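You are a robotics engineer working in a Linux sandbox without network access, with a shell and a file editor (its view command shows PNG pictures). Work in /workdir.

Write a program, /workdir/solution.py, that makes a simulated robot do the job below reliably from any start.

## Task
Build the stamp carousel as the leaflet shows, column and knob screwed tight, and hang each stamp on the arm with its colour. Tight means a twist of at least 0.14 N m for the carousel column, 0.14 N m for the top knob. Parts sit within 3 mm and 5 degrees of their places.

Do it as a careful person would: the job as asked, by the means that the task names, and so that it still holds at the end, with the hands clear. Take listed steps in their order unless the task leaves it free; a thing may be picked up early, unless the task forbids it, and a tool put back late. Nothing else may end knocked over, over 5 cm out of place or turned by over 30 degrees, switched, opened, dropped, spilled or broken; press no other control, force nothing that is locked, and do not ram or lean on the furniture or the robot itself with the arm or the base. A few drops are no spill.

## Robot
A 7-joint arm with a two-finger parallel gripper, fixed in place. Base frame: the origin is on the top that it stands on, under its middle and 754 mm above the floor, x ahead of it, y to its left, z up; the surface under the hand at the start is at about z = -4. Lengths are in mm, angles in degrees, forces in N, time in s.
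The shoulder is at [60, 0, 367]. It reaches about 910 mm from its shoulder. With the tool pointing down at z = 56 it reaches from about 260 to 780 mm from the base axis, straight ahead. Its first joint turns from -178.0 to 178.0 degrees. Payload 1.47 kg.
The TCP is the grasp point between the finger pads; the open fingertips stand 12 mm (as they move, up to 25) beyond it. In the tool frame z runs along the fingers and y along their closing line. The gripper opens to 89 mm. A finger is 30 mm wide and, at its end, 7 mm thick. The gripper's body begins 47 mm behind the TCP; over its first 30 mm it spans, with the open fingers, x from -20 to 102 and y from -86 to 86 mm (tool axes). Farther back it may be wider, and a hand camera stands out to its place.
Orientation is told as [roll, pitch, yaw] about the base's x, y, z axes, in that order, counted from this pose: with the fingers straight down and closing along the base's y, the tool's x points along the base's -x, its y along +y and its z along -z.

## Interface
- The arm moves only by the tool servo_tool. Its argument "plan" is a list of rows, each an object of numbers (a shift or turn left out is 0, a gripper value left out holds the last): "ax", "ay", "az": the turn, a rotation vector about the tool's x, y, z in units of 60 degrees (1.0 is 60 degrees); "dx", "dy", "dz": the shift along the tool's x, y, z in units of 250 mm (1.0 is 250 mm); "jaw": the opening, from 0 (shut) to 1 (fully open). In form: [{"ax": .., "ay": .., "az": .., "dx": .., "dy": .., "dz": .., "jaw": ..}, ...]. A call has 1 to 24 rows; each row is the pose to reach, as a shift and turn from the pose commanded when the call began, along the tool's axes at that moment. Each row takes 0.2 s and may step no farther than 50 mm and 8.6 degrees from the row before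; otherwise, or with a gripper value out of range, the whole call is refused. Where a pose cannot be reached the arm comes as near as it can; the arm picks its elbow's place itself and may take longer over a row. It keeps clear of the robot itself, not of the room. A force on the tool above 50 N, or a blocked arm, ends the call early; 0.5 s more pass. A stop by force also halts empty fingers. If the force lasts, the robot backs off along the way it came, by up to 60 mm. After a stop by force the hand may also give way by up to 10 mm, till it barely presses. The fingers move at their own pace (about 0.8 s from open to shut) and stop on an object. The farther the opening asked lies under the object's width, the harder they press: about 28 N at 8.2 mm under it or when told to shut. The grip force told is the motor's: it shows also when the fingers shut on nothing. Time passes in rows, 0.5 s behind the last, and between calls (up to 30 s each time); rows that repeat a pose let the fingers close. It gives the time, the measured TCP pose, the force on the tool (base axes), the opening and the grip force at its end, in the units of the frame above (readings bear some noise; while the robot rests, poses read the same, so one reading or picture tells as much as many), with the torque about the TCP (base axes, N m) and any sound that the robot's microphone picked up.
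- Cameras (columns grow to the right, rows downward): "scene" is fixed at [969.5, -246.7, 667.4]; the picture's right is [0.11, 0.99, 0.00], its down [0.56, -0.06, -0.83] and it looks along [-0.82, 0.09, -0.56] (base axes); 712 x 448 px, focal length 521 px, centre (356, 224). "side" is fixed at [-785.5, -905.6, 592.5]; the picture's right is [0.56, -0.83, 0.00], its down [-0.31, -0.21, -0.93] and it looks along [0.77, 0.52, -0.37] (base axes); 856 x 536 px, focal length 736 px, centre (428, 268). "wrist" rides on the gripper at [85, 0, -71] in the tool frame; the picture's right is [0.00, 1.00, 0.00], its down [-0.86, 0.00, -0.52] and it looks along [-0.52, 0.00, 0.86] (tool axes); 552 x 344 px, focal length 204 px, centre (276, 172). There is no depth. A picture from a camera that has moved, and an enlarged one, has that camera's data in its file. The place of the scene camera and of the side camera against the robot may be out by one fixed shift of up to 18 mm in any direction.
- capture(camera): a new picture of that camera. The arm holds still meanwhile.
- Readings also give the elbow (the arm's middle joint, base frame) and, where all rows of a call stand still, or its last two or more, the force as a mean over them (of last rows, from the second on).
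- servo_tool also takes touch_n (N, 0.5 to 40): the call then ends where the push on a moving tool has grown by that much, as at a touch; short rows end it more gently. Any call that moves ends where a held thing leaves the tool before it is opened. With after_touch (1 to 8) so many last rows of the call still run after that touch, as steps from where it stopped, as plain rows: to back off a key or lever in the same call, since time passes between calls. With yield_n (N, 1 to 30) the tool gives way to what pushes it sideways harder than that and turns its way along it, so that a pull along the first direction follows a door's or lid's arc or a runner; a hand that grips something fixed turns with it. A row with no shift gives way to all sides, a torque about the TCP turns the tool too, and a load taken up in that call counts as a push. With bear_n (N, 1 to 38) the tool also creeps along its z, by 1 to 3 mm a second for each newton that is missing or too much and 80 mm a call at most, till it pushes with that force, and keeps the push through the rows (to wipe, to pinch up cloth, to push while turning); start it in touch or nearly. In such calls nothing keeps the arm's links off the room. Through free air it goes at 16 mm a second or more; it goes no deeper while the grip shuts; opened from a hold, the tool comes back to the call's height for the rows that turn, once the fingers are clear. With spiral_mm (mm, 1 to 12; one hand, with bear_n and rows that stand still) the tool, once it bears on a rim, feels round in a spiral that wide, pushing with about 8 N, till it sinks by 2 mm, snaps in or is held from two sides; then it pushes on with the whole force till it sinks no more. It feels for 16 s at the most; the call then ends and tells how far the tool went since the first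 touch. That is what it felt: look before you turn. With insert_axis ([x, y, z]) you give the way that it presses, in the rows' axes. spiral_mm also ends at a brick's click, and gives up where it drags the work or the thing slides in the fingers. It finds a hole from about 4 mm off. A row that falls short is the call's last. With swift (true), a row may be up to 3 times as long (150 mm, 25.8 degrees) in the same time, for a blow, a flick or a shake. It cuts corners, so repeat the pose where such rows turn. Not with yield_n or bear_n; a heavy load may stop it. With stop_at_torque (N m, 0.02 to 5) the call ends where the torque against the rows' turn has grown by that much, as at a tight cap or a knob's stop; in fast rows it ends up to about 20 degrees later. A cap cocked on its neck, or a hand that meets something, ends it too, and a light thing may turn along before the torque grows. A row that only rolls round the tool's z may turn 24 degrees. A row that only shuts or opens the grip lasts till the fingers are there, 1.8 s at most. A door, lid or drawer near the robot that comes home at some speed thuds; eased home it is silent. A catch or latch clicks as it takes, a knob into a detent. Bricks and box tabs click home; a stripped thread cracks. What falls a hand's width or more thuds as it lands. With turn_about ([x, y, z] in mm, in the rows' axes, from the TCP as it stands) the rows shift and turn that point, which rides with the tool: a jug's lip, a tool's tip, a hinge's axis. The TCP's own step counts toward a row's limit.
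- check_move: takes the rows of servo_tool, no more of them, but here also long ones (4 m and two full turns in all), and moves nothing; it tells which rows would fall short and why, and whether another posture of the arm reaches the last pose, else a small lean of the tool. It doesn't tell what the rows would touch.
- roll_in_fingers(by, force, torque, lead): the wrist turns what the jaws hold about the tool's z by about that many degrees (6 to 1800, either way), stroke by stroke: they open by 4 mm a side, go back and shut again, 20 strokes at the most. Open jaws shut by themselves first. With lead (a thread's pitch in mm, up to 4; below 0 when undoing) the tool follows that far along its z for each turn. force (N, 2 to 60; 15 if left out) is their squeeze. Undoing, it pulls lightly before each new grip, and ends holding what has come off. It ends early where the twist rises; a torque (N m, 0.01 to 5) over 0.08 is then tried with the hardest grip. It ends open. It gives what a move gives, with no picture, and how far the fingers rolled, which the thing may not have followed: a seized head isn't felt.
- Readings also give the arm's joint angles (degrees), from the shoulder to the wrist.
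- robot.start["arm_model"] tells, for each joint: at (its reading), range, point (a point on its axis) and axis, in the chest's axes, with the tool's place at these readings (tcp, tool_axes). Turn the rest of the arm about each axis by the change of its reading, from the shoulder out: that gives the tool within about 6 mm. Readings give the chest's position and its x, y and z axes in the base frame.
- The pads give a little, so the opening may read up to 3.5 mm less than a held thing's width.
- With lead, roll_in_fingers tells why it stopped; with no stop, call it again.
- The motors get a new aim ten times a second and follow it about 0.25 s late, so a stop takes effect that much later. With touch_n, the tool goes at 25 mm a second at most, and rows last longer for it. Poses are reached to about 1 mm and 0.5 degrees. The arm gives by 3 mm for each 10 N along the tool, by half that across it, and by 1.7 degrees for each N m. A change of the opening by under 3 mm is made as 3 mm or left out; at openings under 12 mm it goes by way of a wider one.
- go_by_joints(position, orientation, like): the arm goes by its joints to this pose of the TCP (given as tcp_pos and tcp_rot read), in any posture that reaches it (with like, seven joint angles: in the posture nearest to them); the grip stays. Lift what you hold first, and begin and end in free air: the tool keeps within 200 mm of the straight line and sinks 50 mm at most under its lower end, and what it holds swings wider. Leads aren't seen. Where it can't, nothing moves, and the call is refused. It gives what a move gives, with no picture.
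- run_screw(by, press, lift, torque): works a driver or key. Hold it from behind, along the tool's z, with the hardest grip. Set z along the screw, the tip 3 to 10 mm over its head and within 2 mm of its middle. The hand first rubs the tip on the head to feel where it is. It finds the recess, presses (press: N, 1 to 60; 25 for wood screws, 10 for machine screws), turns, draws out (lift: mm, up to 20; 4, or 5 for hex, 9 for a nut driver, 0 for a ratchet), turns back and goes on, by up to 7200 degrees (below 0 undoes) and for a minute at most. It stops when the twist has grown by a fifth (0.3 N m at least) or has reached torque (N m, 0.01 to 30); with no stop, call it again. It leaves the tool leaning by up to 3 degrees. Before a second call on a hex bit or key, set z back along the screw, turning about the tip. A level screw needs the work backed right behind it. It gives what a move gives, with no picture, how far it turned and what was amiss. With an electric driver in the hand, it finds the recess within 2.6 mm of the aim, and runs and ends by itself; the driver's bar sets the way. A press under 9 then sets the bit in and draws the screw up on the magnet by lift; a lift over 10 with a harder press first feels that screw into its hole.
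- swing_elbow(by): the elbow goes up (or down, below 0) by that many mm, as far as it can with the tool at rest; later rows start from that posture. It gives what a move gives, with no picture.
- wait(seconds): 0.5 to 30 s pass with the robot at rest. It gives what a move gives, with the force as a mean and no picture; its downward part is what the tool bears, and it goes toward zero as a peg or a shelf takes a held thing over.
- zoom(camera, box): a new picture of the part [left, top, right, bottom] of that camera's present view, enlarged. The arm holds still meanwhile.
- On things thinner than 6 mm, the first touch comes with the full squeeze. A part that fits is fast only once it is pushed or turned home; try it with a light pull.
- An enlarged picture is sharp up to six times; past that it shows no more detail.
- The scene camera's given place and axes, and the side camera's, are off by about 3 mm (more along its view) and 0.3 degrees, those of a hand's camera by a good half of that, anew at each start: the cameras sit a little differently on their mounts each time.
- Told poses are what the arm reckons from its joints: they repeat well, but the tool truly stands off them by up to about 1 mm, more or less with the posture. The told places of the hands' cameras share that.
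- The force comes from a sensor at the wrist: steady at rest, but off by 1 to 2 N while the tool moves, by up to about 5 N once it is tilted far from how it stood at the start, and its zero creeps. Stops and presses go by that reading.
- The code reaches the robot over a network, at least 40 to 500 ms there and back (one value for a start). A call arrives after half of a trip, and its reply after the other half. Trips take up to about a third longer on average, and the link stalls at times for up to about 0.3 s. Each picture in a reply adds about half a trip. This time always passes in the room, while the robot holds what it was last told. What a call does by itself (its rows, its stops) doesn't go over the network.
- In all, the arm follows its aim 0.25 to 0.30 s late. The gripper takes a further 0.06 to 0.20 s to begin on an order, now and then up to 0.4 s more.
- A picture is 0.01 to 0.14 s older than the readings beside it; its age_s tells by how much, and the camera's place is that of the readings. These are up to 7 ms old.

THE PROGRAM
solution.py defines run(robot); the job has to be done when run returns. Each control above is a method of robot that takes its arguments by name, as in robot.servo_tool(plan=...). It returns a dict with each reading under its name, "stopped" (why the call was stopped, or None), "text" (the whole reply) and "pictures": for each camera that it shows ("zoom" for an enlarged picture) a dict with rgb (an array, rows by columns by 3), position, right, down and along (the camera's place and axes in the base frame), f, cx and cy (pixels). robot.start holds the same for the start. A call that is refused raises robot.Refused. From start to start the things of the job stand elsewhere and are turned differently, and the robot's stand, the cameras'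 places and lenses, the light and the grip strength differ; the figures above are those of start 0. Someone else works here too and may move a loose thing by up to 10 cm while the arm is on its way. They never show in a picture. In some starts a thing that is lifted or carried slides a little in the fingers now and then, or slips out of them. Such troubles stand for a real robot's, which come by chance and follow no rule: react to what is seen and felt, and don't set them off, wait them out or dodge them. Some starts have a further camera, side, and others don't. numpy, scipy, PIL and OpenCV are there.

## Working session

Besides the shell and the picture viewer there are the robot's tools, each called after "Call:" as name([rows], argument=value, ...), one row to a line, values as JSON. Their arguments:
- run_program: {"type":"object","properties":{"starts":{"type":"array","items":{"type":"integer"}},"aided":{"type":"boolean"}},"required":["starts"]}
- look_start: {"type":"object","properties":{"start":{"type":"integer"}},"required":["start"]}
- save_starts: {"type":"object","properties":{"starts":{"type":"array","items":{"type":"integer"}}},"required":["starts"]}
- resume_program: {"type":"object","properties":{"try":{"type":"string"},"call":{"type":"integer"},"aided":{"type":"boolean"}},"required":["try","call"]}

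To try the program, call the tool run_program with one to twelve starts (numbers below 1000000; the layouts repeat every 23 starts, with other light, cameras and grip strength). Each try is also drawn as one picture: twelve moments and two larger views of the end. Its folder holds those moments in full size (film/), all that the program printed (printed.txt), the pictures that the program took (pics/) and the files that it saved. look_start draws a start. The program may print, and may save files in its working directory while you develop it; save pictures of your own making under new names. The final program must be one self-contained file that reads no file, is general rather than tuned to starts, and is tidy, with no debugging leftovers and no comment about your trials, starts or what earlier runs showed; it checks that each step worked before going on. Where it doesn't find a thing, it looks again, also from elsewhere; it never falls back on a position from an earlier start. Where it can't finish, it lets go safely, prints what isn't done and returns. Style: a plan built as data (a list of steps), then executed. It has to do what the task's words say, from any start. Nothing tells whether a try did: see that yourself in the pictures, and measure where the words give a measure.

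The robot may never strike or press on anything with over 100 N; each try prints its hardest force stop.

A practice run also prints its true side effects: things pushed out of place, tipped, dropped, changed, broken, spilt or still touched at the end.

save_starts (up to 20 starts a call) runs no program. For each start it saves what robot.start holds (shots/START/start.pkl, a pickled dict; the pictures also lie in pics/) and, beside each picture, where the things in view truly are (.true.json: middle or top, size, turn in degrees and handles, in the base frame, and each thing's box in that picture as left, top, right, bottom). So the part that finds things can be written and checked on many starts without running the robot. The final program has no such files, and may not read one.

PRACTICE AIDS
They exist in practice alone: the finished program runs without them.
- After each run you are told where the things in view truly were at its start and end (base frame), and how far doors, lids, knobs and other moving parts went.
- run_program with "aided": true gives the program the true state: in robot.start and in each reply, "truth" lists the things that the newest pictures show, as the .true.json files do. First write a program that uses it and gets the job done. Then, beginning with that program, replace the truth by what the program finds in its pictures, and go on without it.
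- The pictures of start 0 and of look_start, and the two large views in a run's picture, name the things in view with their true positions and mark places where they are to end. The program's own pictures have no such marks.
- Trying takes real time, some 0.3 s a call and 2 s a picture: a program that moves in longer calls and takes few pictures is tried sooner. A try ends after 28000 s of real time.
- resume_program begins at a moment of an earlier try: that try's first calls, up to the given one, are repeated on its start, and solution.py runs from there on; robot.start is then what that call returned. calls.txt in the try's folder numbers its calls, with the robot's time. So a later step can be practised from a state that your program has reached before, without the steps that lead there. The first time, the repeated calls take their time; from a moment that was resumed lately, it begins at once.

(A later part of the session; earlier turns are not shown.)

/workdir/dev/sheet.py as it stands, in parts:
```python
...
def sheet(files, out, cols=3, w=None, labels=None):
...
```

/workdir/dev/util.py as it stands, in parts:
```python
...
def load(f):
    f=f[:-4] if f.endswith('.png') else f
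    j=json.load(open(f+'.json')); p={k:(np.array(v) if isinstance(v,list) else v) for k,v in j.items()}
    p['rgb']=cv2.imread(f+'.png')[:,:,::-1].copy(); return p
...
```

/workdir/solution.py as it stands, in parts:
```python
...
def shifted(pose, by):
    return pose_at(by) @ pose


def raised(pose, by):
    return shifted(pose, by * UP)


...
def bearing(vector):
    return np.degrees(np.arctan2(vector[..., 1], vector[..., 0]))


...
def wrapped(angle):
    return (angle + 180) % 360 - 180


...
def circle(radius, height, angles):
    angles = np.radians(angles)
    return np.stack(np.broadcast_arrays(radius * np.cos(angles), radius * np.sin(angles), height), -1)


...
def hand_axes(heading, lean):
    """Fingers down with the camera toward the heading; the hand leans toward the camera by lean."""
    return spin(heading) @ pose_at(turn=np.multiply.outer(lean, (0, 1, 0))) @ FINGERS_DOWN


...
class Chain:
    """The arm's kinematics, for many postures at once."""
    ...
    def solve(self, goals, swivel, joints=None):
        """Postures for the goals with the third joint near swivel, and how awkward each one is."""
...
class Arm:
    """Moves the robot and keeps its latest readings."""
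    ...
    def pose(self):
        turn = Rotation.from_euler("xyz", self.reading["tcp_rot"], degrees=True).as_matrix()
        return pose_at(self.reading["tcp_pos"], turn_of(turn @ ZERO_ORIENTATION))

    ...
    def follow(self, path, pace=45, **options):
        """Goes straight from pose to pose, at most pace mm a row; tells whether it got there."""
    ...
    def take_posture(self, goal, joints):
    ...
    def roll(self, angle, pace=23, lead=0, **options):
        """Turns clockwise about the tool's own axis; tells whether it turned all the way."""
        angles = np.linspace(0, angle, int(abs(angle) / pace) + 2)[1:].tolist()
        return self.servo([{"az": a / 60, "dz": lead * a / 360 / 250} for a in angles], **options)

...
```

```bash
cd /workdir && cat src/30_robot.py && cat dev/util.py dev/sheet.py dev/exp4.py
```

```text
# ---------------------------------------------------------------- the robot

FULL_GAP = 89.0
PALM = 46.0  # behind the TCP
FINGERS_DOWN = pose_at(turn=(180, 0, 0))  # with the camera toward +x
ZERO_ORIENTATION = np.diag([-1.0, 1.0, -1.0])
PLATE = np.array([(-140, -135), (140, -135), (140, 215), (-140, 215)], float)
PLATE_TOP = 100.0
POLE = np.array([-100.0, 170.0])


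def fingertip(gap):
    """How far the fingertips stand beyond the TCP at this opening."""
    return 25 - (gap - 14) ** 2 / 433


def hand_axes(heading, lean):
    """Fingers down with the camera toward the heading; the hand leans toward the camera by lean."""
    return spin(heading) @ pose_at(turn=np.multiply.outer(lean, (0, 1, 0))) @ FINGERS_DOWN


def hand_boxes(gap):
    """Lower and upper corners of boxes that hold the hand; the last two are the camera's."""
    half, tip = gap / 2, fingertip(gap)
    finger = np.array([[(-16, half, tip - 40), (16, half + 7, tip)],
                       [(-9, half, tip - 45), (9, half + 14, tip - 7)],
                       [(-16, min(half, 12), -PALM), (16, half + 20, tip - 35)],
                       [(-7, half, -65 - 0.3 * gap), (7, 55 + 0.36 * gap, tip - 47)]])
    body = [[(-25, -51, -83), (25, 51, -PALM)], [(-37, -51, -150), (37, 51, -83)],
            [(-48, -55, -290), (48, 55, -150)], [(-55, -19, -125), (-28, 19, -83)],
            [(30, -8, -125), (85, 8, -88)], [(77, -18, -99), (110, 18, -66)]]
    return np.concatenate([finger, np.sort(finger * (1, -1, 1), axis=1), body])


def length_to_segment(points, a, b):
    share = np.clip(np.sum((points - a) * (b - a), -1) / np.sum((b - a) ** 2 + 1e-9, -1), 0, 1)
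    return norm(points - a - share[..., None] * (b - a), axis=-1)


class Chain:
    """The arm's kinematics, for many postures at once."""

    def __init__(self, start):
        model = start["arm_model"]
        chest = np.array(start["chest position"])
        self.rest, self.limits = np.array(model["at"]), np.array(model["range"])
        self.points, self.axes = model["point"] + chest, unit(np.array(model["axis"]))
        self.tool = pose_at(model["tcp"] + chest, turn_of(np.array(model["tool_axes"]).T))
        self.shoulder = self.points[0]

    def forward(self, joints):
        """Tool poses, and a point and the axis of each joint."""
        link, points, axes = np.eye(4), [], []
        for point, axis, angle in zip(self.points, self.axes, (joints - self.rest).T):
            link = link @ pose_at(point, np.outer(angle, axis)) @ pose_at(-point)
            points.append(carry(link, point))
            axes.append(link[:, :3, :3] @ axis)
        return link @ self.tool, np.stack(points, 1), np.stack(axes, 1)

    def solve(self, goals, swivel, joints=None):
        """Postures for the goals with the third joint near swivel, and how awkward each one is."""
        rounds = 12
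        if joints is None:
            rounds, outward = 35, bearing(goals[:, :3, 3] - self.shoulder)
            joints = np.tile([0.0, -10, 0, 130, 0, 55, 0], (len(goals), 1))
            joints[:, 0], joints[:, 6] = outward, wrapped(outward - yaw_of(goals @ FINGERS_DOWN))
        for left in range(rounds, -1, -1):
            tools, points, axes = self.forward(joints)
            miss = np.c_[(goals - tools)[:, :3, 3] / 5, turn_of(goals @ inv(tools))]
            sweep = np.radians(np.cross(axes, tools[:, None, :3, 3] - points)) / 5
            transposed = np.concatenate([sweep, axes], 2)
            jacobian = transposed.swapaxes(1, 2)
            wish = np.zeros(joints.shape + (1,))
            if left > 4:
                wish[:, 2, 0], wish[:, 4, 0] = 0.5 * (swivel - joints[:, 2]), -0.2 * joints[:, 4]
            gain = np.linalg.solve(jacobian @ transposed + 1e-3 * np.eye(6), miss[..., None] - jacobian @ wish)
            step = (wish + transposed @ gain)[..., 0]
            joints = joints + step * 15 / np.maximum(15, abs(step).max(1, keepdims=True))
        return joints, np.where(norm(miss, axis=1) < 0.2, self.awkwardness(joints, points), np.inf)

    def awkwardness(self, joints, points):
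        """Grows as a posture nears a joint's end, full stretch or the robot's own body."""
        elbow, wrist, flange = points[:, 3], points[:, 4], points[:, 6]
        trunk = self.shoulder * (1, 1, 0), self.shoulder
        play = np.minimum(joints - self.limits[:, 0], self.limits[:, 1] - joints)
        room = np.c_[(play - (5, 3, 5, 1.5, 5, 5, 8)) / (25, 20, 25, 8, 90, 25, 35),
                     (length_to_segment(wrist, *trunk) - 132) / 30,
                     (length_to_segment(flange, *trunk) - 135) / 30,
                     (646 - norm(wrist - self.shoulder, axis=1)) / 25,
                     (length_to_segment(POLE, self.shoulder[:2], elbow[:, :2]) - 100) / 40,
                     (elbow[:, 2] - 300) / 80]
        cost = 4 * np.sum(np.clip(1 - room, 0, 1) ** 2, 1) + (abs(joints[:, 2]) + abs(joints[:, 4])) / 60
        return np.where(room.min(1) > 0, cost + abs(joints[:, 6]) / 200, np.inf)


class Arm:
    """Moves the robot and keeps its latest readings."""

    def __init__(self, robot):
        self.robot, self.reading = robot, robot.start

    @property
    def pose(self):
        turn = Rotation.from_euler("xyz", self.reading["tcp_rot"], degrees=True).as_matrix()
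        return pose_at(self.reading["tcp_pos"], turn_of(turn @ ZERO_ORIENTATION))

    @property
    def joints(self):
        return np.array(self.reading["joint angles"])

    @property
    def gap(self):
        return self.reading["finger_gap"]

    @property
    def force(self):
        return np.array(self.reading.get("mean force", self.reading["force"]))

    @property
    def twist(self):
        """The torque that works against a clockwise turn about the vertical."""
        return self.reading["ft_torque"][2]

    @staticmethod
    def rows(steps):
        return [dict(zip(("dx", "dy", "dz", "ax", "ay", "az"), np.r_[step[:3, 3] / 250, turn_of(step) / 60].tolist()))
                for step in steps]

    def servo(self, plan, **options):
        """Runs rows; tells whether they ran to their end."""
        self.reading = self.robot.servo_tool(plan=plan, **options)
        return not self.reading["stopped"]

    def follow(self, path, pace=45, **options):
        """Goes straight from pose to pose, at most pace mm a row; tells whether it got there."""
        poses = []
        for a, b in itertools.pairwise([self.pose, *path]):
            distance, angle = apart(a, b)
            count = int(max(distance / pace, angle / 7.2)) + 1
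            poses += list(between(a, b, np.arange(1, count + 1) / count))
        while poses:
            steps = inv(self.pose) @ np.array(poses[:24])
            steps = steps[np.maximum.accumulate(norm(turn_of(steps), axis=1)) < 95]
            if np.any(np.array(apart(np.eye(4), steps[0])) > (50, 8.6)) or not self.servo(self.rows(steps), **options):
                return False
            del poses[:len(steps)]
        return apart(self.pose, path[-1])[0] < 4

    def settle(self, goal):
        """Takes out what is left of a move's error."""
        for _ in range(3):
            distance, angle = apart(self.pose, goal)
            if distance < 0.3 and angle < 0.15:
                break
            self.follow([goal], pace=10)

    def can_follow(self, path):
        picks = np.unique(np.linspace(0, len(path) - 1, 24).round().astype(int))
        reply = self.robot.check_move(plan=self.rows(inv(self.pose) @ np.array(path)[picks]))
        return "fall short" not in reply["text"]

    def take_posture(self, goal, joints):
        angles = Rotation.from_matrix(goal[:3, :3] @ ZERO_ORIENTATION).as_euler("xyz", degrees=True)
        try:
            self.reading = self.robot.go_by_joints(position=goal[:3, 3].tolist(), orientation=angles.tolist(),
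                                                   like=joints.tolist())
        except self.robot.Refused:
            return False
        return not self.reading["stopped"]

    def set_gap(self, gap):
        self.servo([{"jaw": float(min(1, gap / FULL_GAP))}])

    def roll(self, angle, pace=23, lead=0, **options):
        """Turns clockwise about the tool's own axis; tells whether it turned all the way."""
        angles = np.linspace(0, angle, int(abs(angle) / pace) + 2)[1:].tolist()
        return self.servo([{"az": a / 60, "dz": lead * a / 360 / 250} for a in angles], **options)

    def rest(self):
        self.reading = self.robot.wait(seconds=0.5)


import json,cv2,numpy as np,glob,pickle
from sheet import sheet
def load(f):
    f=f[:-4] if f.endswith('.png') else f
    j=json.load(open(f+'.json')); p={k:(np.array(v) if isinstance(v,list) else v) for k,v in j.items()}
    p['rgb']=cv2.imread(f+'.png')[:,:,::-1].copy(); return p
def proj(p,P):
    d=np.asarray(P,float)-p['position']; z=d@p['along']
    return np.stack([p['cx']+p['f']*(d@p['right'])/z,p['cy']+p['f']*(d@p['down'])/z],-1)
def back(p,uv,z):
    d=p['along']+p['right']*(uv[0]-p['cx'])/p['f']+p['down']*(uv[1]-p['cy'])/p['f']
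    return p['position']+d*(z-p['position'][2])/d[2]
def rect(p,O,U,V,ur,vr,s,grid=10,gamma=0.7):
    u=np.arange(ur[0],ur[1],1/s); v=np.arange(vr[1],vr[0],-1/s)
    P=np.array(O,float)+u[None,:,None]*np.array(U,float)+v[:,None,None]*np.array(V,float)
    m=(proj(p,P)-0.5).astype(np.float32)
    im=cv2.remap(p['rgb'],m[...,0],m[...,1],cv2.INTER_CUBIC)[:,:,::-1]
    im=(255*(im/255.)**gamma).astype(np.uint8).copy(); o=im.copy()
    if grid:
        for g in range(int(np.ceil(ur[0]/grid))*grid,int(ur[1]),grid):
            x=int(round((g-ur[0])*s)); cv2.line(o,(x,0),(x,len(v)),(0,255,255),1)
        for g in range(int(np.ceil(vr[0]/grid))*grid,int(vr[1]),grid):
            y=int(round((vr[1]-g)*s)); cv2.line(o,(0,y),(len(u),y),(0,255,255),1)
        im=cv2.addWeighted(im,.72,o,.28,0)
        for g in range(int(np.ceil(ur[0]/grid))*grid,int(ur[1]),grid):
            cv2.putText(im,str(g),(int((g-ur[0])*s)+1,10),0,.35,(0,0,255),1)
        for g in range(int(np.ceil(vr[0]/grid))*grid,int(vr[1]),grid):
            cv2.putText(im,str(g),(0,int((vr[1]-g)*s)-1),0,.35,(0,0,255),1)
    return im
def vrect(p,O,ur,vr,s,grid=10,**k):
    d=np.array(O,float)-p['position']; d[2]=0; d/=np.linalg.norm(d)
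    return rect(p,O,[d[1],-d[0],0],[0,0,1],ur,vr,s,grid,**k)
def truth(i):
    T={}
    for f in sorted(glob.glob(f'/workdir/shots/{i}/pics/*.true.json')):
        for t in json.load(open(f))['things']: T[(t['name'],tuple(t['centre']))]=t
    return list(T.values())
import sys, cv2, numpy as np
def sheet(files, out, cols=3, w=None, labels=None):
    ims=[cv2.imread(f) if isinstance(f,str) else f for f in files]
    if w: ims=[cv2.resize(i,(w,int(i.shape[0]*w/i.shape[1])),interpolation=cv2.INTER_AREA if w<i.shape[1] else cv2.INTER_CUBIC) for i in ims]
    H=max(i.shape[0] for i in ims); W=max(i.shape[1] for i in ims)
    rows=(len(ims)+cols-1)//cols
    S=np.zeros((rows*H,cols*W,3),np.uint8)
    for k,i in enumerate(ims):
        r,c=divmod(k,cols); S[r*H:r*H+i.shape[0],c*W:c*W+i.shape[1]]=i
        if labels: cv2.putText(S,str(labels[k]),(c*W+4,r*H+18),0,0.6,(0,255,255),2)
    cv2.imwrite(out,S)
if __name__=='__main__':
    sheet(sys.argv[4:],sys.argv[1],int(sys.argv[2]),int(sys.argv[3]) or None,[f.split('/')[-1][:-4] for f in sys.argv[4:]])
def run(robot):
    import pickle
    arm=Arm(robot); ch=Chain(robot.start); L=open('log.txt','w'); out=[]
    arm.follow([raised(arm.pose,420-arm.pose[2,3])])
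    for az in (-120,-80,-40,0,40,80):
        T=shifted(hand_axes(az,-38),ch.shoulder*(1,1,0)+circle(300,420,az))
        q,c=ch.solve(T[None],0)
        ok=arm.take_posture(T,q[0]); print(az,q.round(),c,ok,arm.joints,arm.reading['time'],file=L)
        out.append((arm.pose,robot.capture(camera='wrist')['pictures']['wrist']))
        out.append((arm.pose,robot.zoom(camera='wrist',box=[138,0,414,172])['pictures']['zoom']))
        out.append((arm.pose,robot.zoom(camera='wrist',box=[138,120,414,292])['pictures']['zoom']))
    pickle.dump(out,open('views.pkl','wb'))
```

```bash
cd /workdir && cat dev/base0.py dev/exp3.py && cat shots/0/pics/000_scene.true.json | head -c 5000; ls runs/010_start0 runs/010_start0/pics; cat runs/010_start0/log.txt
```

```text
import numpy as np, time, pickle
from scipy.spatial.transform import Rotation as Rot
R0=np.diag([-1.,1,-1])
def RofRPY(r): return Rot.from_euler('xyz',r,degrees=True).as_matrix()@R0
def RPY(R): return Rot.from_matrix(R@R0).as_euler('xyz',degrees=True)
def proj(p, P):
    d=np.array(P,float)-p['position']
    z=d@p['along']
    return np.array([p['cx']+p['f']*(d@p['right'])/z, p['cy']+p['f']*(d@p['down'])/z]), z
class A:
    def __init__(s,robot): s.r=robot; s.last=robot.start; s.cams=dict(robot.start['pictures'])
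    @property
    def p(s): return np.array(s.last['tcp_pos'])
    @property
    def R(s): return RofRPY(s.last['tcp_rot'])
    def rows(s,p,R,step=40,n=None):
        d=s.R.T@(np.array(p)-s.p); w=Rot.from_matrix(s.R.T@R).as_rotvec(degrees=True)
        n=n or int(max(1,np.ceil(np.linalg.norm(d)/step),np.ceil(np.linalg.norm(w)/8.4)))
        return [dict(zip(('dx','dy','dz','ax','ay','az'),map(float,np.r_[d/250,w/60]*k/n))) for k in range(1,n+1)]
    def go(s,p,R=None,jaw=None,step=40,**kw):
        R=s.R if R is None else R
        while True:
            rows=s.rows(p,R,step)
            if jaw is not None:
                for r in rows: r['jaw']=jaw
            s.last=s.r.servo_tool(plan=rows[:24],**kw)
            if len(rows)<=24 or s.last['stopped']: return s.last
    def jaw(s,j):
        s.last=s.r.servo_tool(plan=[{'jaw':j}]); return s.last
    def zoom(s,cam,P,w):
        if cam=='wrist' or cam not in s.cams: s.cams[cam]=s.r.capture(camera=cam)['pictures'][cam]
        p=s.cams[cam]
        H,W=p['rgb'].shape[:2]
        c,z=proj(p,P); h=w*p['f']/z/2
        return s.r.zoom(camera=cam,box=[max(0,int(c[0]-h)),max(0,int(c[1]-h*.626)),min(W,int(c[0]+h)),int(min(H,c[1]+h*.626))])
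    def brief(s,tag=''):
        l=s.last; print(tag,l['time'],l['tcp_pos'],l['tcp_rot'],'F',l['force'],'T',l['ft_torque'],'gap',l['finger_gap'],l['gripper_force'],l['joint angles'],l['stopped'])
def run(robot):
    a=A(robot); K=Kin(robot.start); L=open('log.txt','w')
    def P(*x): print(*x,file=L,flush=True)
    def B(tag):
        l=a.last; known=('stopped','text','time','tcp_pos','tcp_rot','force','ft_torque','finger_gap','gripper_force','joint angles','elbow','chest position','chest axes','pictures','truth')
        P(tag,l['time'],l['tcp_pos'],'F',l['force'],'T',l['ft_torque'],'gap',l['finger_gap'],l['gripper_force'],(l['stopped'] or '')[:30],l.get('heard',''))
    T0=robot.start['truth']
    def tr(n): return [t for t in T0 if n in t['name']]
    def now(n):
        r=robot.capture(camera='scene'); P('   truth',[(t['name'][-6:],t['centre'],t['yaw'],t['tilt']) for t in r['truth'] if any(x in t['name'] for x in n)])
    def gj(p,R,j3=0):
        p=np.array(p,float); q,e=K.ik(p,R,j3)
        a.last=robot.go_by_joints(position=list(map(float,p)),orientation=list(map(float,RPY(R))),like=list(map(float,q)))
    def fine(p,R=None,**k):
        a.go(p,R,**k); a.go(p,R)
    z0=tr('foot')[0]['foot_top_z'][0]; F=np.array(tr('foot')[0]['centre'][:2]+[z0]); Z=np.array([0,0,1.])
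    def xy(t): return np.array(t['centre'][:2]+[z0])
    def az(p): return np.degrees(np.arctan2(p[1],p[0]-60))
    def S(plan,**k): a.last=robot.servo_tool(plan=plan,**k)
    def turn(by,step=20,lead=0,**k):
        n=int(np.ceil(abs(by)/step)); S([{'az':by/60*i/n,'dz':lead*by/360/250*i/n} for i in range(1,n+1)],**k)
    a.jaw(.5); a.go(F+330*Z)
    w=tr('large')[0]; c=xy(w); h=w['yaw']+90*round((az(c)-w['yaw'])/90); R=toolR(h,30)
    gj(c+330*Z,toolR(h,-20)); a.zoom('wrist',c,300); a.go(c+150*Z,toolR(h,-10));a.zoom('wrist',c+toolR(h)[:,0]*60,100)
    off=9.5*Z-R@[-2,0,24.5]
    a.go(c+off+100*Z,R); fine(c+off,R); B('at wheel'); a.jaw(0); B('grip'); now(['large'])
    a.go(c+off+260*Z,R); R=toolR(az(F),30); off=9.5*Z-R@[-2,0,24.5]; gj(F+off+280*Z,R); fine(F+off+228*Z,R); B('over'); now(['large','column']); robot.capture(camera='wrist')
    a.go(F+off+85*Z,R,step=8,touch_n=6); B('down'); now(['large','column']); a.zoom('side',F+150*Z,400)
    a.jaw(.45); a.go(a.p+toolR(az(F))[:,0]*50+30*Z); a.go(a.p+200*Z,toolR(az(F))); now(['large','column','foot'])
    s=tr('stamp')[0]; c=xy(s); R=toolR(az(c)); gj(c+300*Z,R); a.go(c+150*Z); a.zoom('wrist',c+33*Z,140); fine(c+75*Z,R); a.jaw(0); B('grip stamp')
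    a.go(c+300*Z); a.zoom('wrist',a.p-40*Z,140); R=toolR(az(F)); u=R[:,0]; gj(F+u*105+300*Z,R); fine(F+u*105+137*Z,R); robot.capture(camera='wrist')
    a.go(F+u*68+137*Z,R,step=4,touch_n=3); B('in'); a.zoom('side',F+100*Z+u*40,200)
    a.go(F+u*68+120*Z,R,step=1,touch_n=1.5); B('down'); a.zoom('side',F+100*Z+u*40,200); a.jaw(.45); a.go(a.p+200*Z); now(['large','column']); P([t for t in a.last['truth'] if 'stamp' in t['name']][0])
    for n,zg,zb,zt in (('spacer',88,12,116),('small',31,0,188),('knob',28,0,212)):
        c=xy(tr(n)[0]); h=az(c)
        if n=='small': h=tr(n)[0]['yaw']+90*round((az(c)-tr(n)[0]['yaw'])/90)
        R=toolR(h); gj(c+340*Z,R); a.go(c+(zg+80)*Z); a.zoom('wrist',c+(zg-20)*Z,180); fine(c+zg*Z,R); a.jaw(0); B('grip '+n); a.go(c+(zg+30)*Z,step=10); a.go(c+360*Z); a.zoom('wrist',a.p-30*Z,140)
        R=toolR(az(F)); gj(F+360*Z,R); fine(F+(228+zg-zb)*Z,R); a.zoom('wrist',F+220*Z,100); a.go(F+(zt-6+zg-zb)*Z,R,step=4 if n!='knob' else 1,touch_n=4); B('down'); now([n,'column'])
        if n=='knob':
            turn(150,8,1.25,stop_at_torque=0.08); B('first'); now(['knob','foot'])
            for k in range(8):
                a.jaw(.45); turn(-300,24); a.jaw(0); turn(300,20,1.25,stop_at_torque=0.08); B('stroke'); now(['knob','foot'])
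                if a.last['stopped']: break
            a.jaw(.45); turn(-60,24); a.jaw(0); S([{'dz':5/250}]*3); B('press')
            turn(48,2,stop_at_torque=0.25); B('tight'); now(['knob','column','foot','wheel']); S([{'dz':-5/250}]*3)
        a.jaw(.5); a.go(F+340*Z)
    a.zoom('side',F+120*Z,450); a.zoom('side',F+200*Z,200); a.zoom('wrist',F+200*Z,240)
{"time_s": 0.0, "things": [{"name": "carousel foot", "centre": [224.0, -161.0, 10.0], "size": [138.0, 138.0, 28.0], "yaw": -98.0, "tilt": 0, "foot_top_z": [-4.0, 24.0], "box": [322, 271, 395, 324]}, {"name": "spacer tube", "centre": [260.0, 200.0, 44.0], "size": [18.0, 17.0, 72.0], "yaw": -95.0, "tilt": 0, "foot_top_z": [8.0, 80.0], "box": [545, 261, 563, 297]}, {"name": "round stamp", "centre": [124.0, -357.0, 30.0], "size": [36.0, 36.0, 67.0], "yaw": -137.0, "tilt": 0, "foot_top_z": [-4.0, 63.0], "box": [247, 242, 266, 277]}, {"name": "round stamp", "centre": [133.0, -474.0, 30.0], "size": [36.0, 36.0, 67.0], "yaw": 133.0, "tilt": 0, "foot_top_z": [-4.0, 63.0], "box": [185, 249, 206, 284]}, {"name": "round stamp", "centre": [238.0, -593.0, 30.0], "size": [36.0, 36.0, 67.0], "yaw": 47.0, "tilt": 0, "foot_top_z": [-4.0, 63.0], "box": [105, 289, 132, 327]}, {"name": "round stamp", "centre": [283.0, -504.0, 30.0], "size": [36.0, 36.0, 67.0], "yaw": -113.0, "tilt": 0, "foot_top_z": [-4.0, 63.0], "box": [153, 303, 178, 342]}, {"name": "large wheel", "centre": [262.0, 36.0, 7.0], "size": [160.0, 160.0, 22.0], "yaw": -75.0, "tilt": 0, "foot_top_z": [-4.0, 18.0], "box": [439, 277, 504, 303]}, {"name": "round stamp", "centre": [33.0, -534.0, 30.0], "size": [24.0, 24.0, 67.0], "yaw": -173.0, "tilt": 0, "foot_top_z": [-4.0, 63.0], "box": [164, 222, 181, 253]}, {"name": "round stamp", "centre": [361.0, -194.0, 30.0], "size": [24.0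, 24.0, 67.0], "yaw": 158.0, "tilt": 0, "foot_top_z": [-4.0, 63.0], "box": [340, 323, 355, 360]}, {"name": "round stamp", "centre": [170.0, -625.0, 30.0], "size": [24.0, 24.0, 67.0], "yaw": 112.0, "tilt": 0, "foot_top_z": [-4.0, 63.0], "box": [98, 266, 120, 294]}, {"name": "round stamp", "centre": [340.0, -238.0, 30.0], "size": [24.0, 24.0, 67.0], "yaw": -110.0, "tilt": 0, "foot_top_z": [-4.0, 63.0], "box": [312, 315, 327, 353]}, {"name": "small wheel", "centre": [315.0, -386.0, 7.0], "size": [112.0, 112.0, 22.0], "yaw": -90.0, "tilt": 0, "foot_top_z": [-4.0, 18.0], "box": [200, 319, 267, 370]}, {"name": "carousel column", "centre": [200.0, 206.0, 109.0], "size": [25.0, 25.0, 200.0], "yaw": -95.0, "tilt": 0, "foot_top_z": [8.0, 209.0], "box": [534, 185, 565, 277]}, {"name": "top knob", "centre": [304.0, 281.0, 7.0], "size": [28.0, 28.0, 21.0], "yaw": -103.0, "tilt": 0, "foot_top_z": [-4.0, 17.0], "box": [593, 299, 611, 311]}, {"name": "neighbouring cable flap", "centre": [486.0, -438.0, 36.0], "handles": [[485.0, -438.0, 74.0]], "moves": "turns", "axis": [0.17, 0.99, 0.0], "pivot": [485.0, -438.0, -5.0], "now": 89.4, "shut_open": [0.0, 105.0]}]}runs/010_start0:
calls.txt
film
film.png
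log.txt
pics
printed.txt
solution.py
views.pkl

runs/010_start0/pics:
000_scene.json
000_scene.png
000_side.json
000_side.png
000_wrist.json
000_wrist.png
004_wrist.json
004_wrist.png
005_zoom.json
005_zoom.png
006_zoom.json
006_zoom.png
008_wrist.json
008_wrist.png
009_zoom.json
009_zoom.png
010_zoom.json
010_zoom.png
012_wrist.json
012_wrist.png
013_zoom.json
013_zoom.png
014_zoom.json
014_zoom.png
017_wrist.json
017_wrist.png
018_zoom.json
018_zoom.png
019_zoom.json
019_zoom.png
021_wrist.json
021_wrist.png
022_zoom.json
022_zoom.png
023_zoom.json
023_zoom.png
025_wrist.json
025_wrist.png
027_zoom.json
027_zoom.png
028_zoom.json
028_zoom.png
-120 [[-120.  -71.    0.  165.   -0.   48.    0.]] [0.00028974] True [-118.6  -70.7   -1.   164.6   -2.1   48.1    1.7] 5.0
-80 [[-80. -71.   0. 165.  -0.  48.   0.]] [0.35202747] False [-118.6  -70.7   -1.   164.6   -2.1   48.1    1.7] 5.0
-40 [[-40. -71.   0. 165.  -0.  48.   0.]] [inf] False [-118.6  -70.7   -1.   164.6   -2.1   48.1    1.7] 5.0
0 [[  0. -71.   0. 165.  -0.  48.   0.]] [0.00028974] True [ 0.000e+00 -7.060e+01  1.000e-01  1.646e+02  1.000e-01  4.800e+01
  0.000e+00] 11.4
40 [[ 40. -71.   0. 165.  -0.  48.   0.]] [0.00028974] True [ 39.3 -70.4   0.5 164.5   0.9  48.   -0.7] 13.9
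80 [[ 80. -71.   0. 165.  -0.  48.   0.]] [0.00028974] True [ 78.9 -70.2   0.8 164.3   1.4  48.2  -1.1] 16.4
```

```bash
cd /workdir/dev && python3 -c "
import pickle,cv2
from util import *
V=pickle.load(open('../runs/010_start0/views.pkl','rb'))
print([ (v[1]['rgb'].shape, v[1]['f']) for v in V[:3]], V[0][1].keys())
ims=[v[1]['rgb'][:,:,::-1] for v in V]
sheet([ims[k*3+j] for k in range(6) for j in range(3)],'a.png',3,560)
"
```

```text
[((344, 552, 3), 203.9), ((344, 552, 3), 407.9), ((344, 552, 3), 407.9)] dict_keys(['position', 'right', 'down', 'along', 'f', 'cx', 'cy', 'age_s', 'rgb'])
```

View /workdir/dev/a.png

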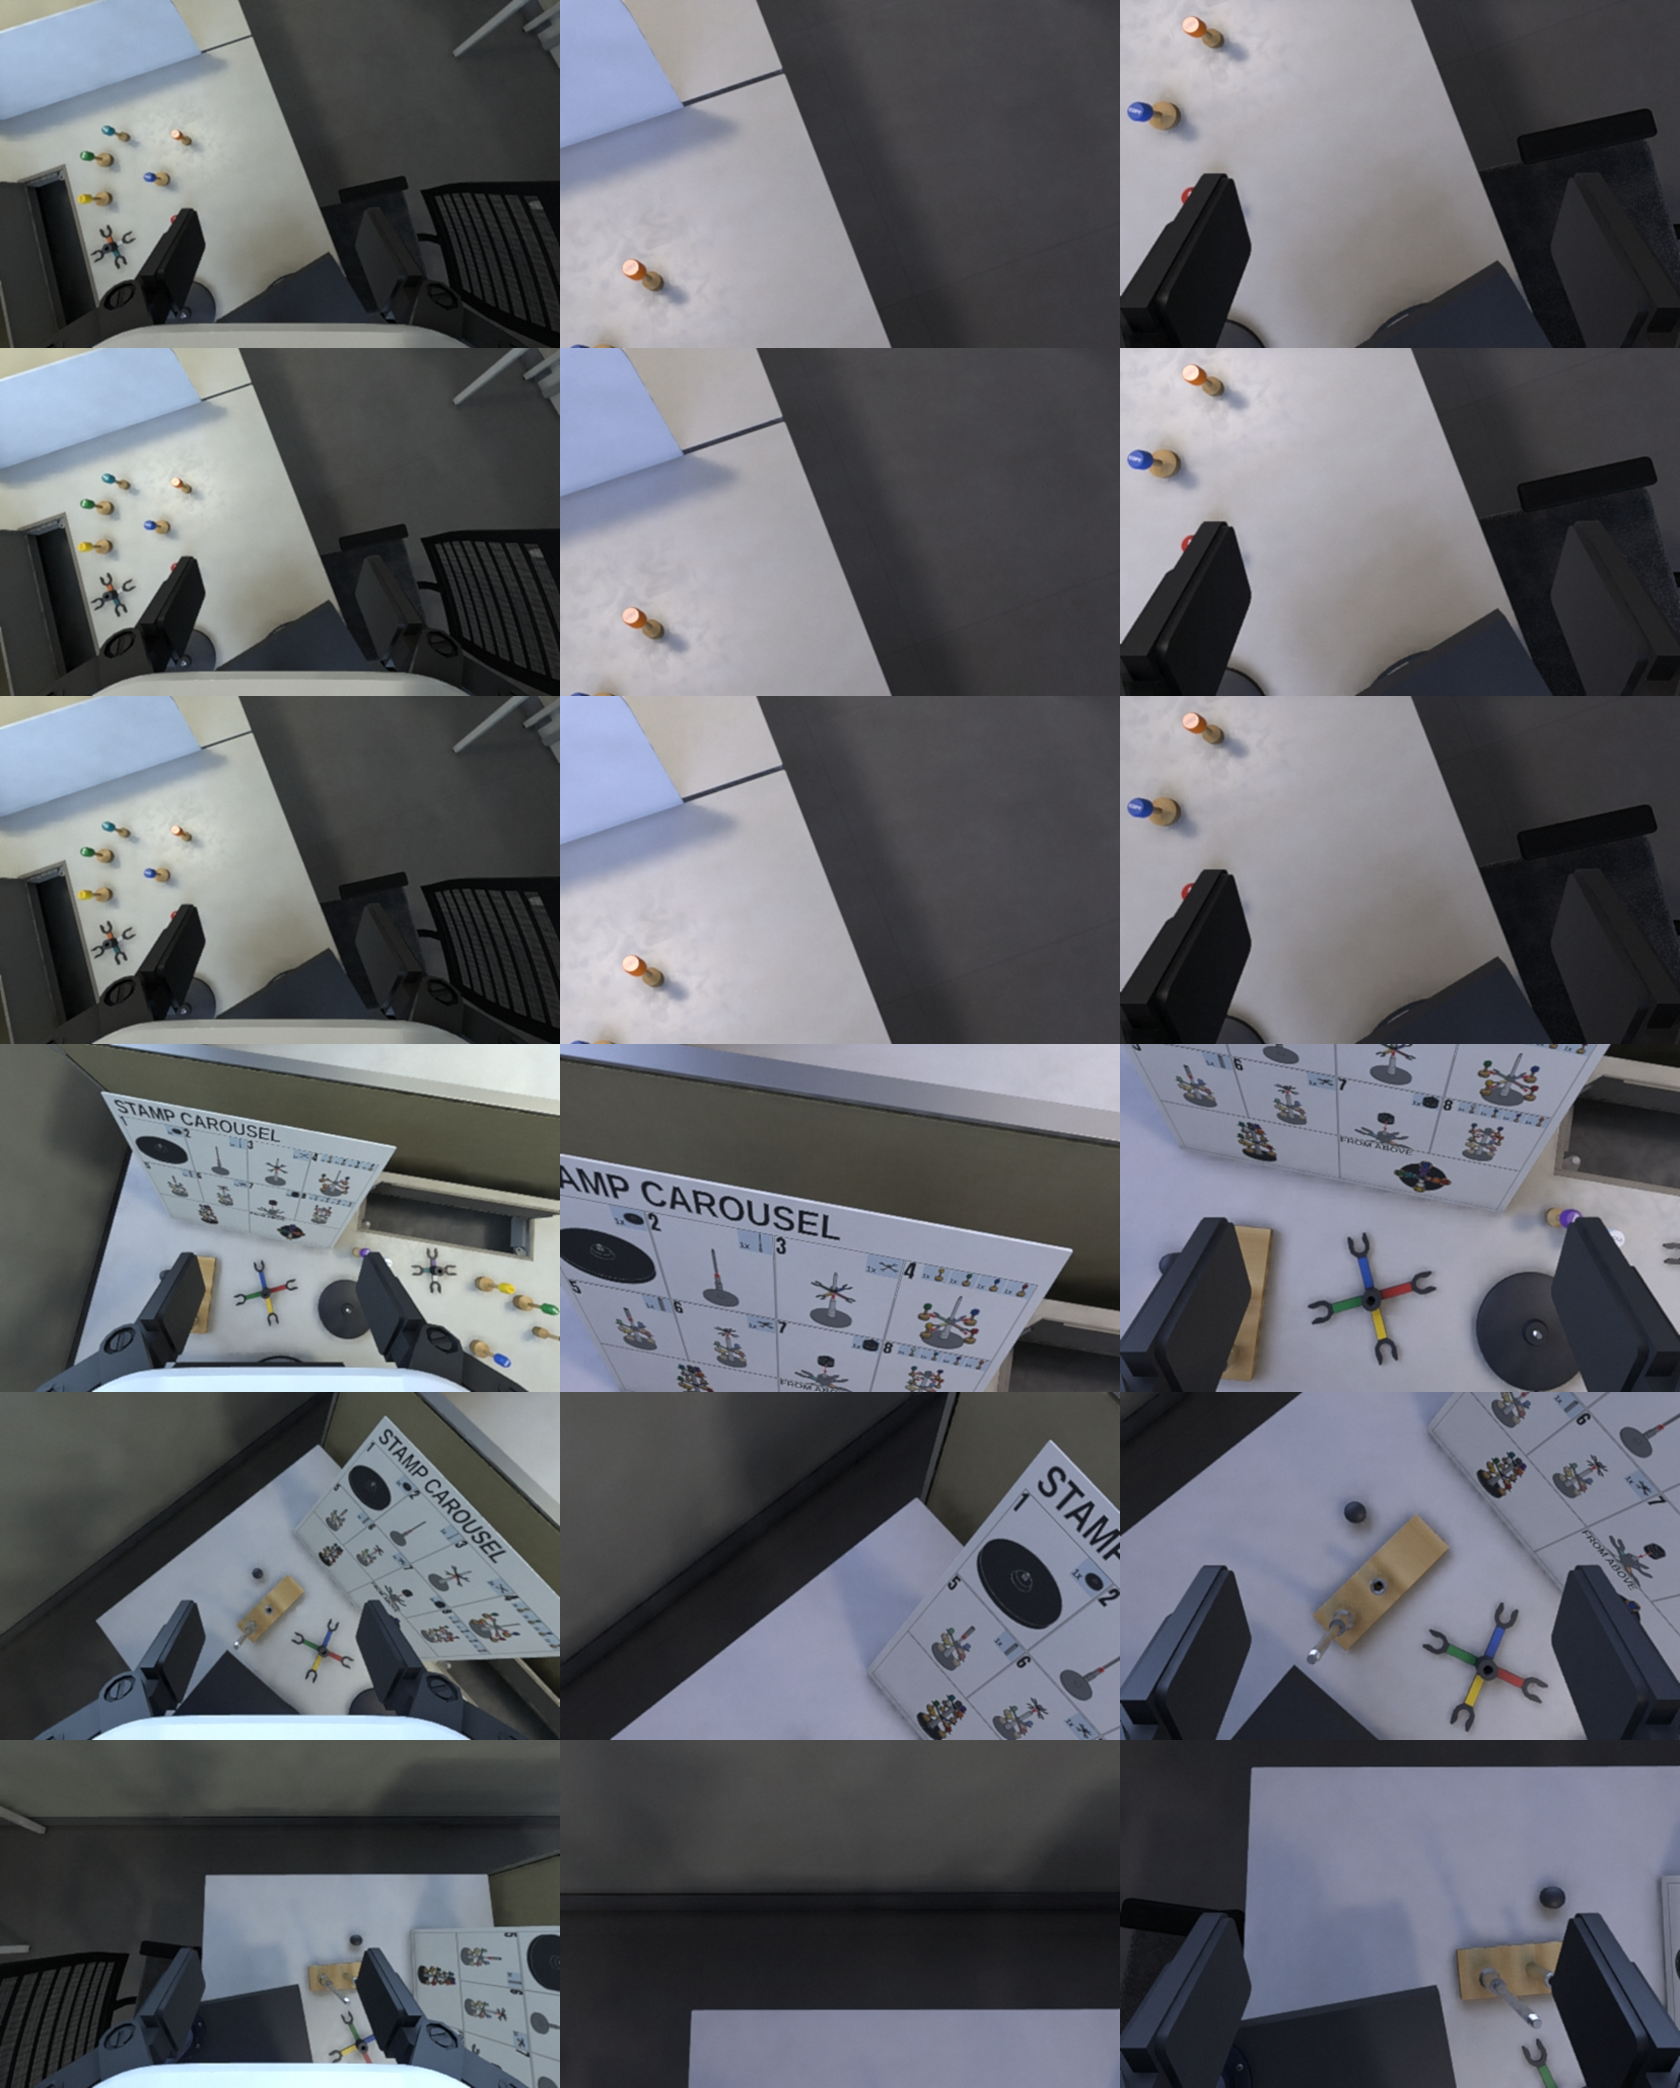

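View /workdir/start0/pics/000_scene.png

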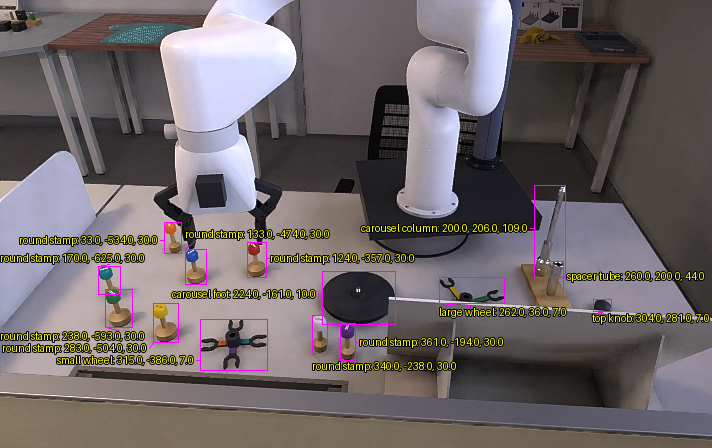

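```bash
cd /workdir && cat runs/010_start0/pics/005_zoom.json; echo; cat > dev/exp5.py <<'EOF'
def run(robot):
    import pickle
    arm=Arm(robot); ch=Chain(robot.start); L=open('log.txt','w'); out=[]; TR={}
    def note(r):
        for t in r['truth']: TR[(t['name'],round(t['centre'][0]/3),round(t['centre'][1]/3))]=t
    note(robot.start)
    def proj(p,P):
        d=np.array(P,float)-p['position']; z=d@p['along']
        return np.array([p['cx']+p['f']*(d@p['right'])/z, p['cy']+p['f']*(d@p['down'])/z]), z
    def zoom(p,P,size):
        c,z=proj(p,P); h=max(29,size*p['f']/z/2); w=h*552/344
        if z<0 or not(10<c[0]<542 and 10<c[1]<300): return None
        h=min(h,172); w=min(w,276)
        c=np.clip(c,(w,h),(552-w,344-h))
        return robot.zoom(camera='wrist',box=[int(c[0]-w),int(c[1]-h),int(c[0]+w),int(c[1]+h)])['pictures']['zoom']
    arm.follow([raised(arm.pose,420-arm.pose[2,3])])
    for az in (-105,-70,-35,0,35,70):
        T=shifted(hand_axes(az,-20),ch.shoulder*(1,1,0)+circle(420,440,az))
        q,c=ch.solve(T[None],0)
        ok=arm.take_posture(T,q[0]); print(az,q.round(),c,ok,arm.joints,arm.reading['time'],file=L)
        r=robot.capture(camera='wrist'); note(r); p=r['pictures']['wrist']
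        out.append(('wide',arm.pose,p,None))
        for t in r['truth']:
            if 'size' in t and abs(wrapped(bearing(np.array(t['centre'])-ch.shoulder)-az))<36:
                z=zoom(p,t['centre'],max(t['size'])+50)
                if z: out.append(('zoom',arm.pose,z,t))
    foot=[t for t in TR.values() if 'foot' in t['name']][0]; F=np.array(foot['centre'],float); az=bearing(F-ch.shoulder)
    rad=max(230,norm((F-ch.shoulder)[:2]))
    for k,h in enumerate((450,310,200,130)):
        T=shifted(hand_axes(az+135*(-1)**k,0),ch.shoulder*(1,1,0)+circle(rad,h,az))
        if k==0: print(arm.take_posture(T,ch.solve(T[None],0)[0][0]),file=L)
        else: print(arm.follow([T]),file=L)
        for j in range(4):
            if j: arm.roll(90*(-1)**k)
            p=robot.capture(camera='wrist')['pictures']['wrist']
            out.append(('cal',arm.pose,zoom(p,F,170),foot)); print(h,arm.joints,file=L)
    pickle.dump((out,list(TR.values()),robot.start),open('views.pkl','wb'))
EOF
cat src/*.py dev/exp5.py > solution.py
```

```text
{"position": [-101.0, -280.4, 527.8], "right": [-0.8633, 0.5047, 0.0032], "down": [0.5007, 0.8574, -0.1191], "along": [-0.063, -0.1012, -0.9929], "f": 407.9, "cx": 276.0, "cy": 344.0, "age_s": 0.032}
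```

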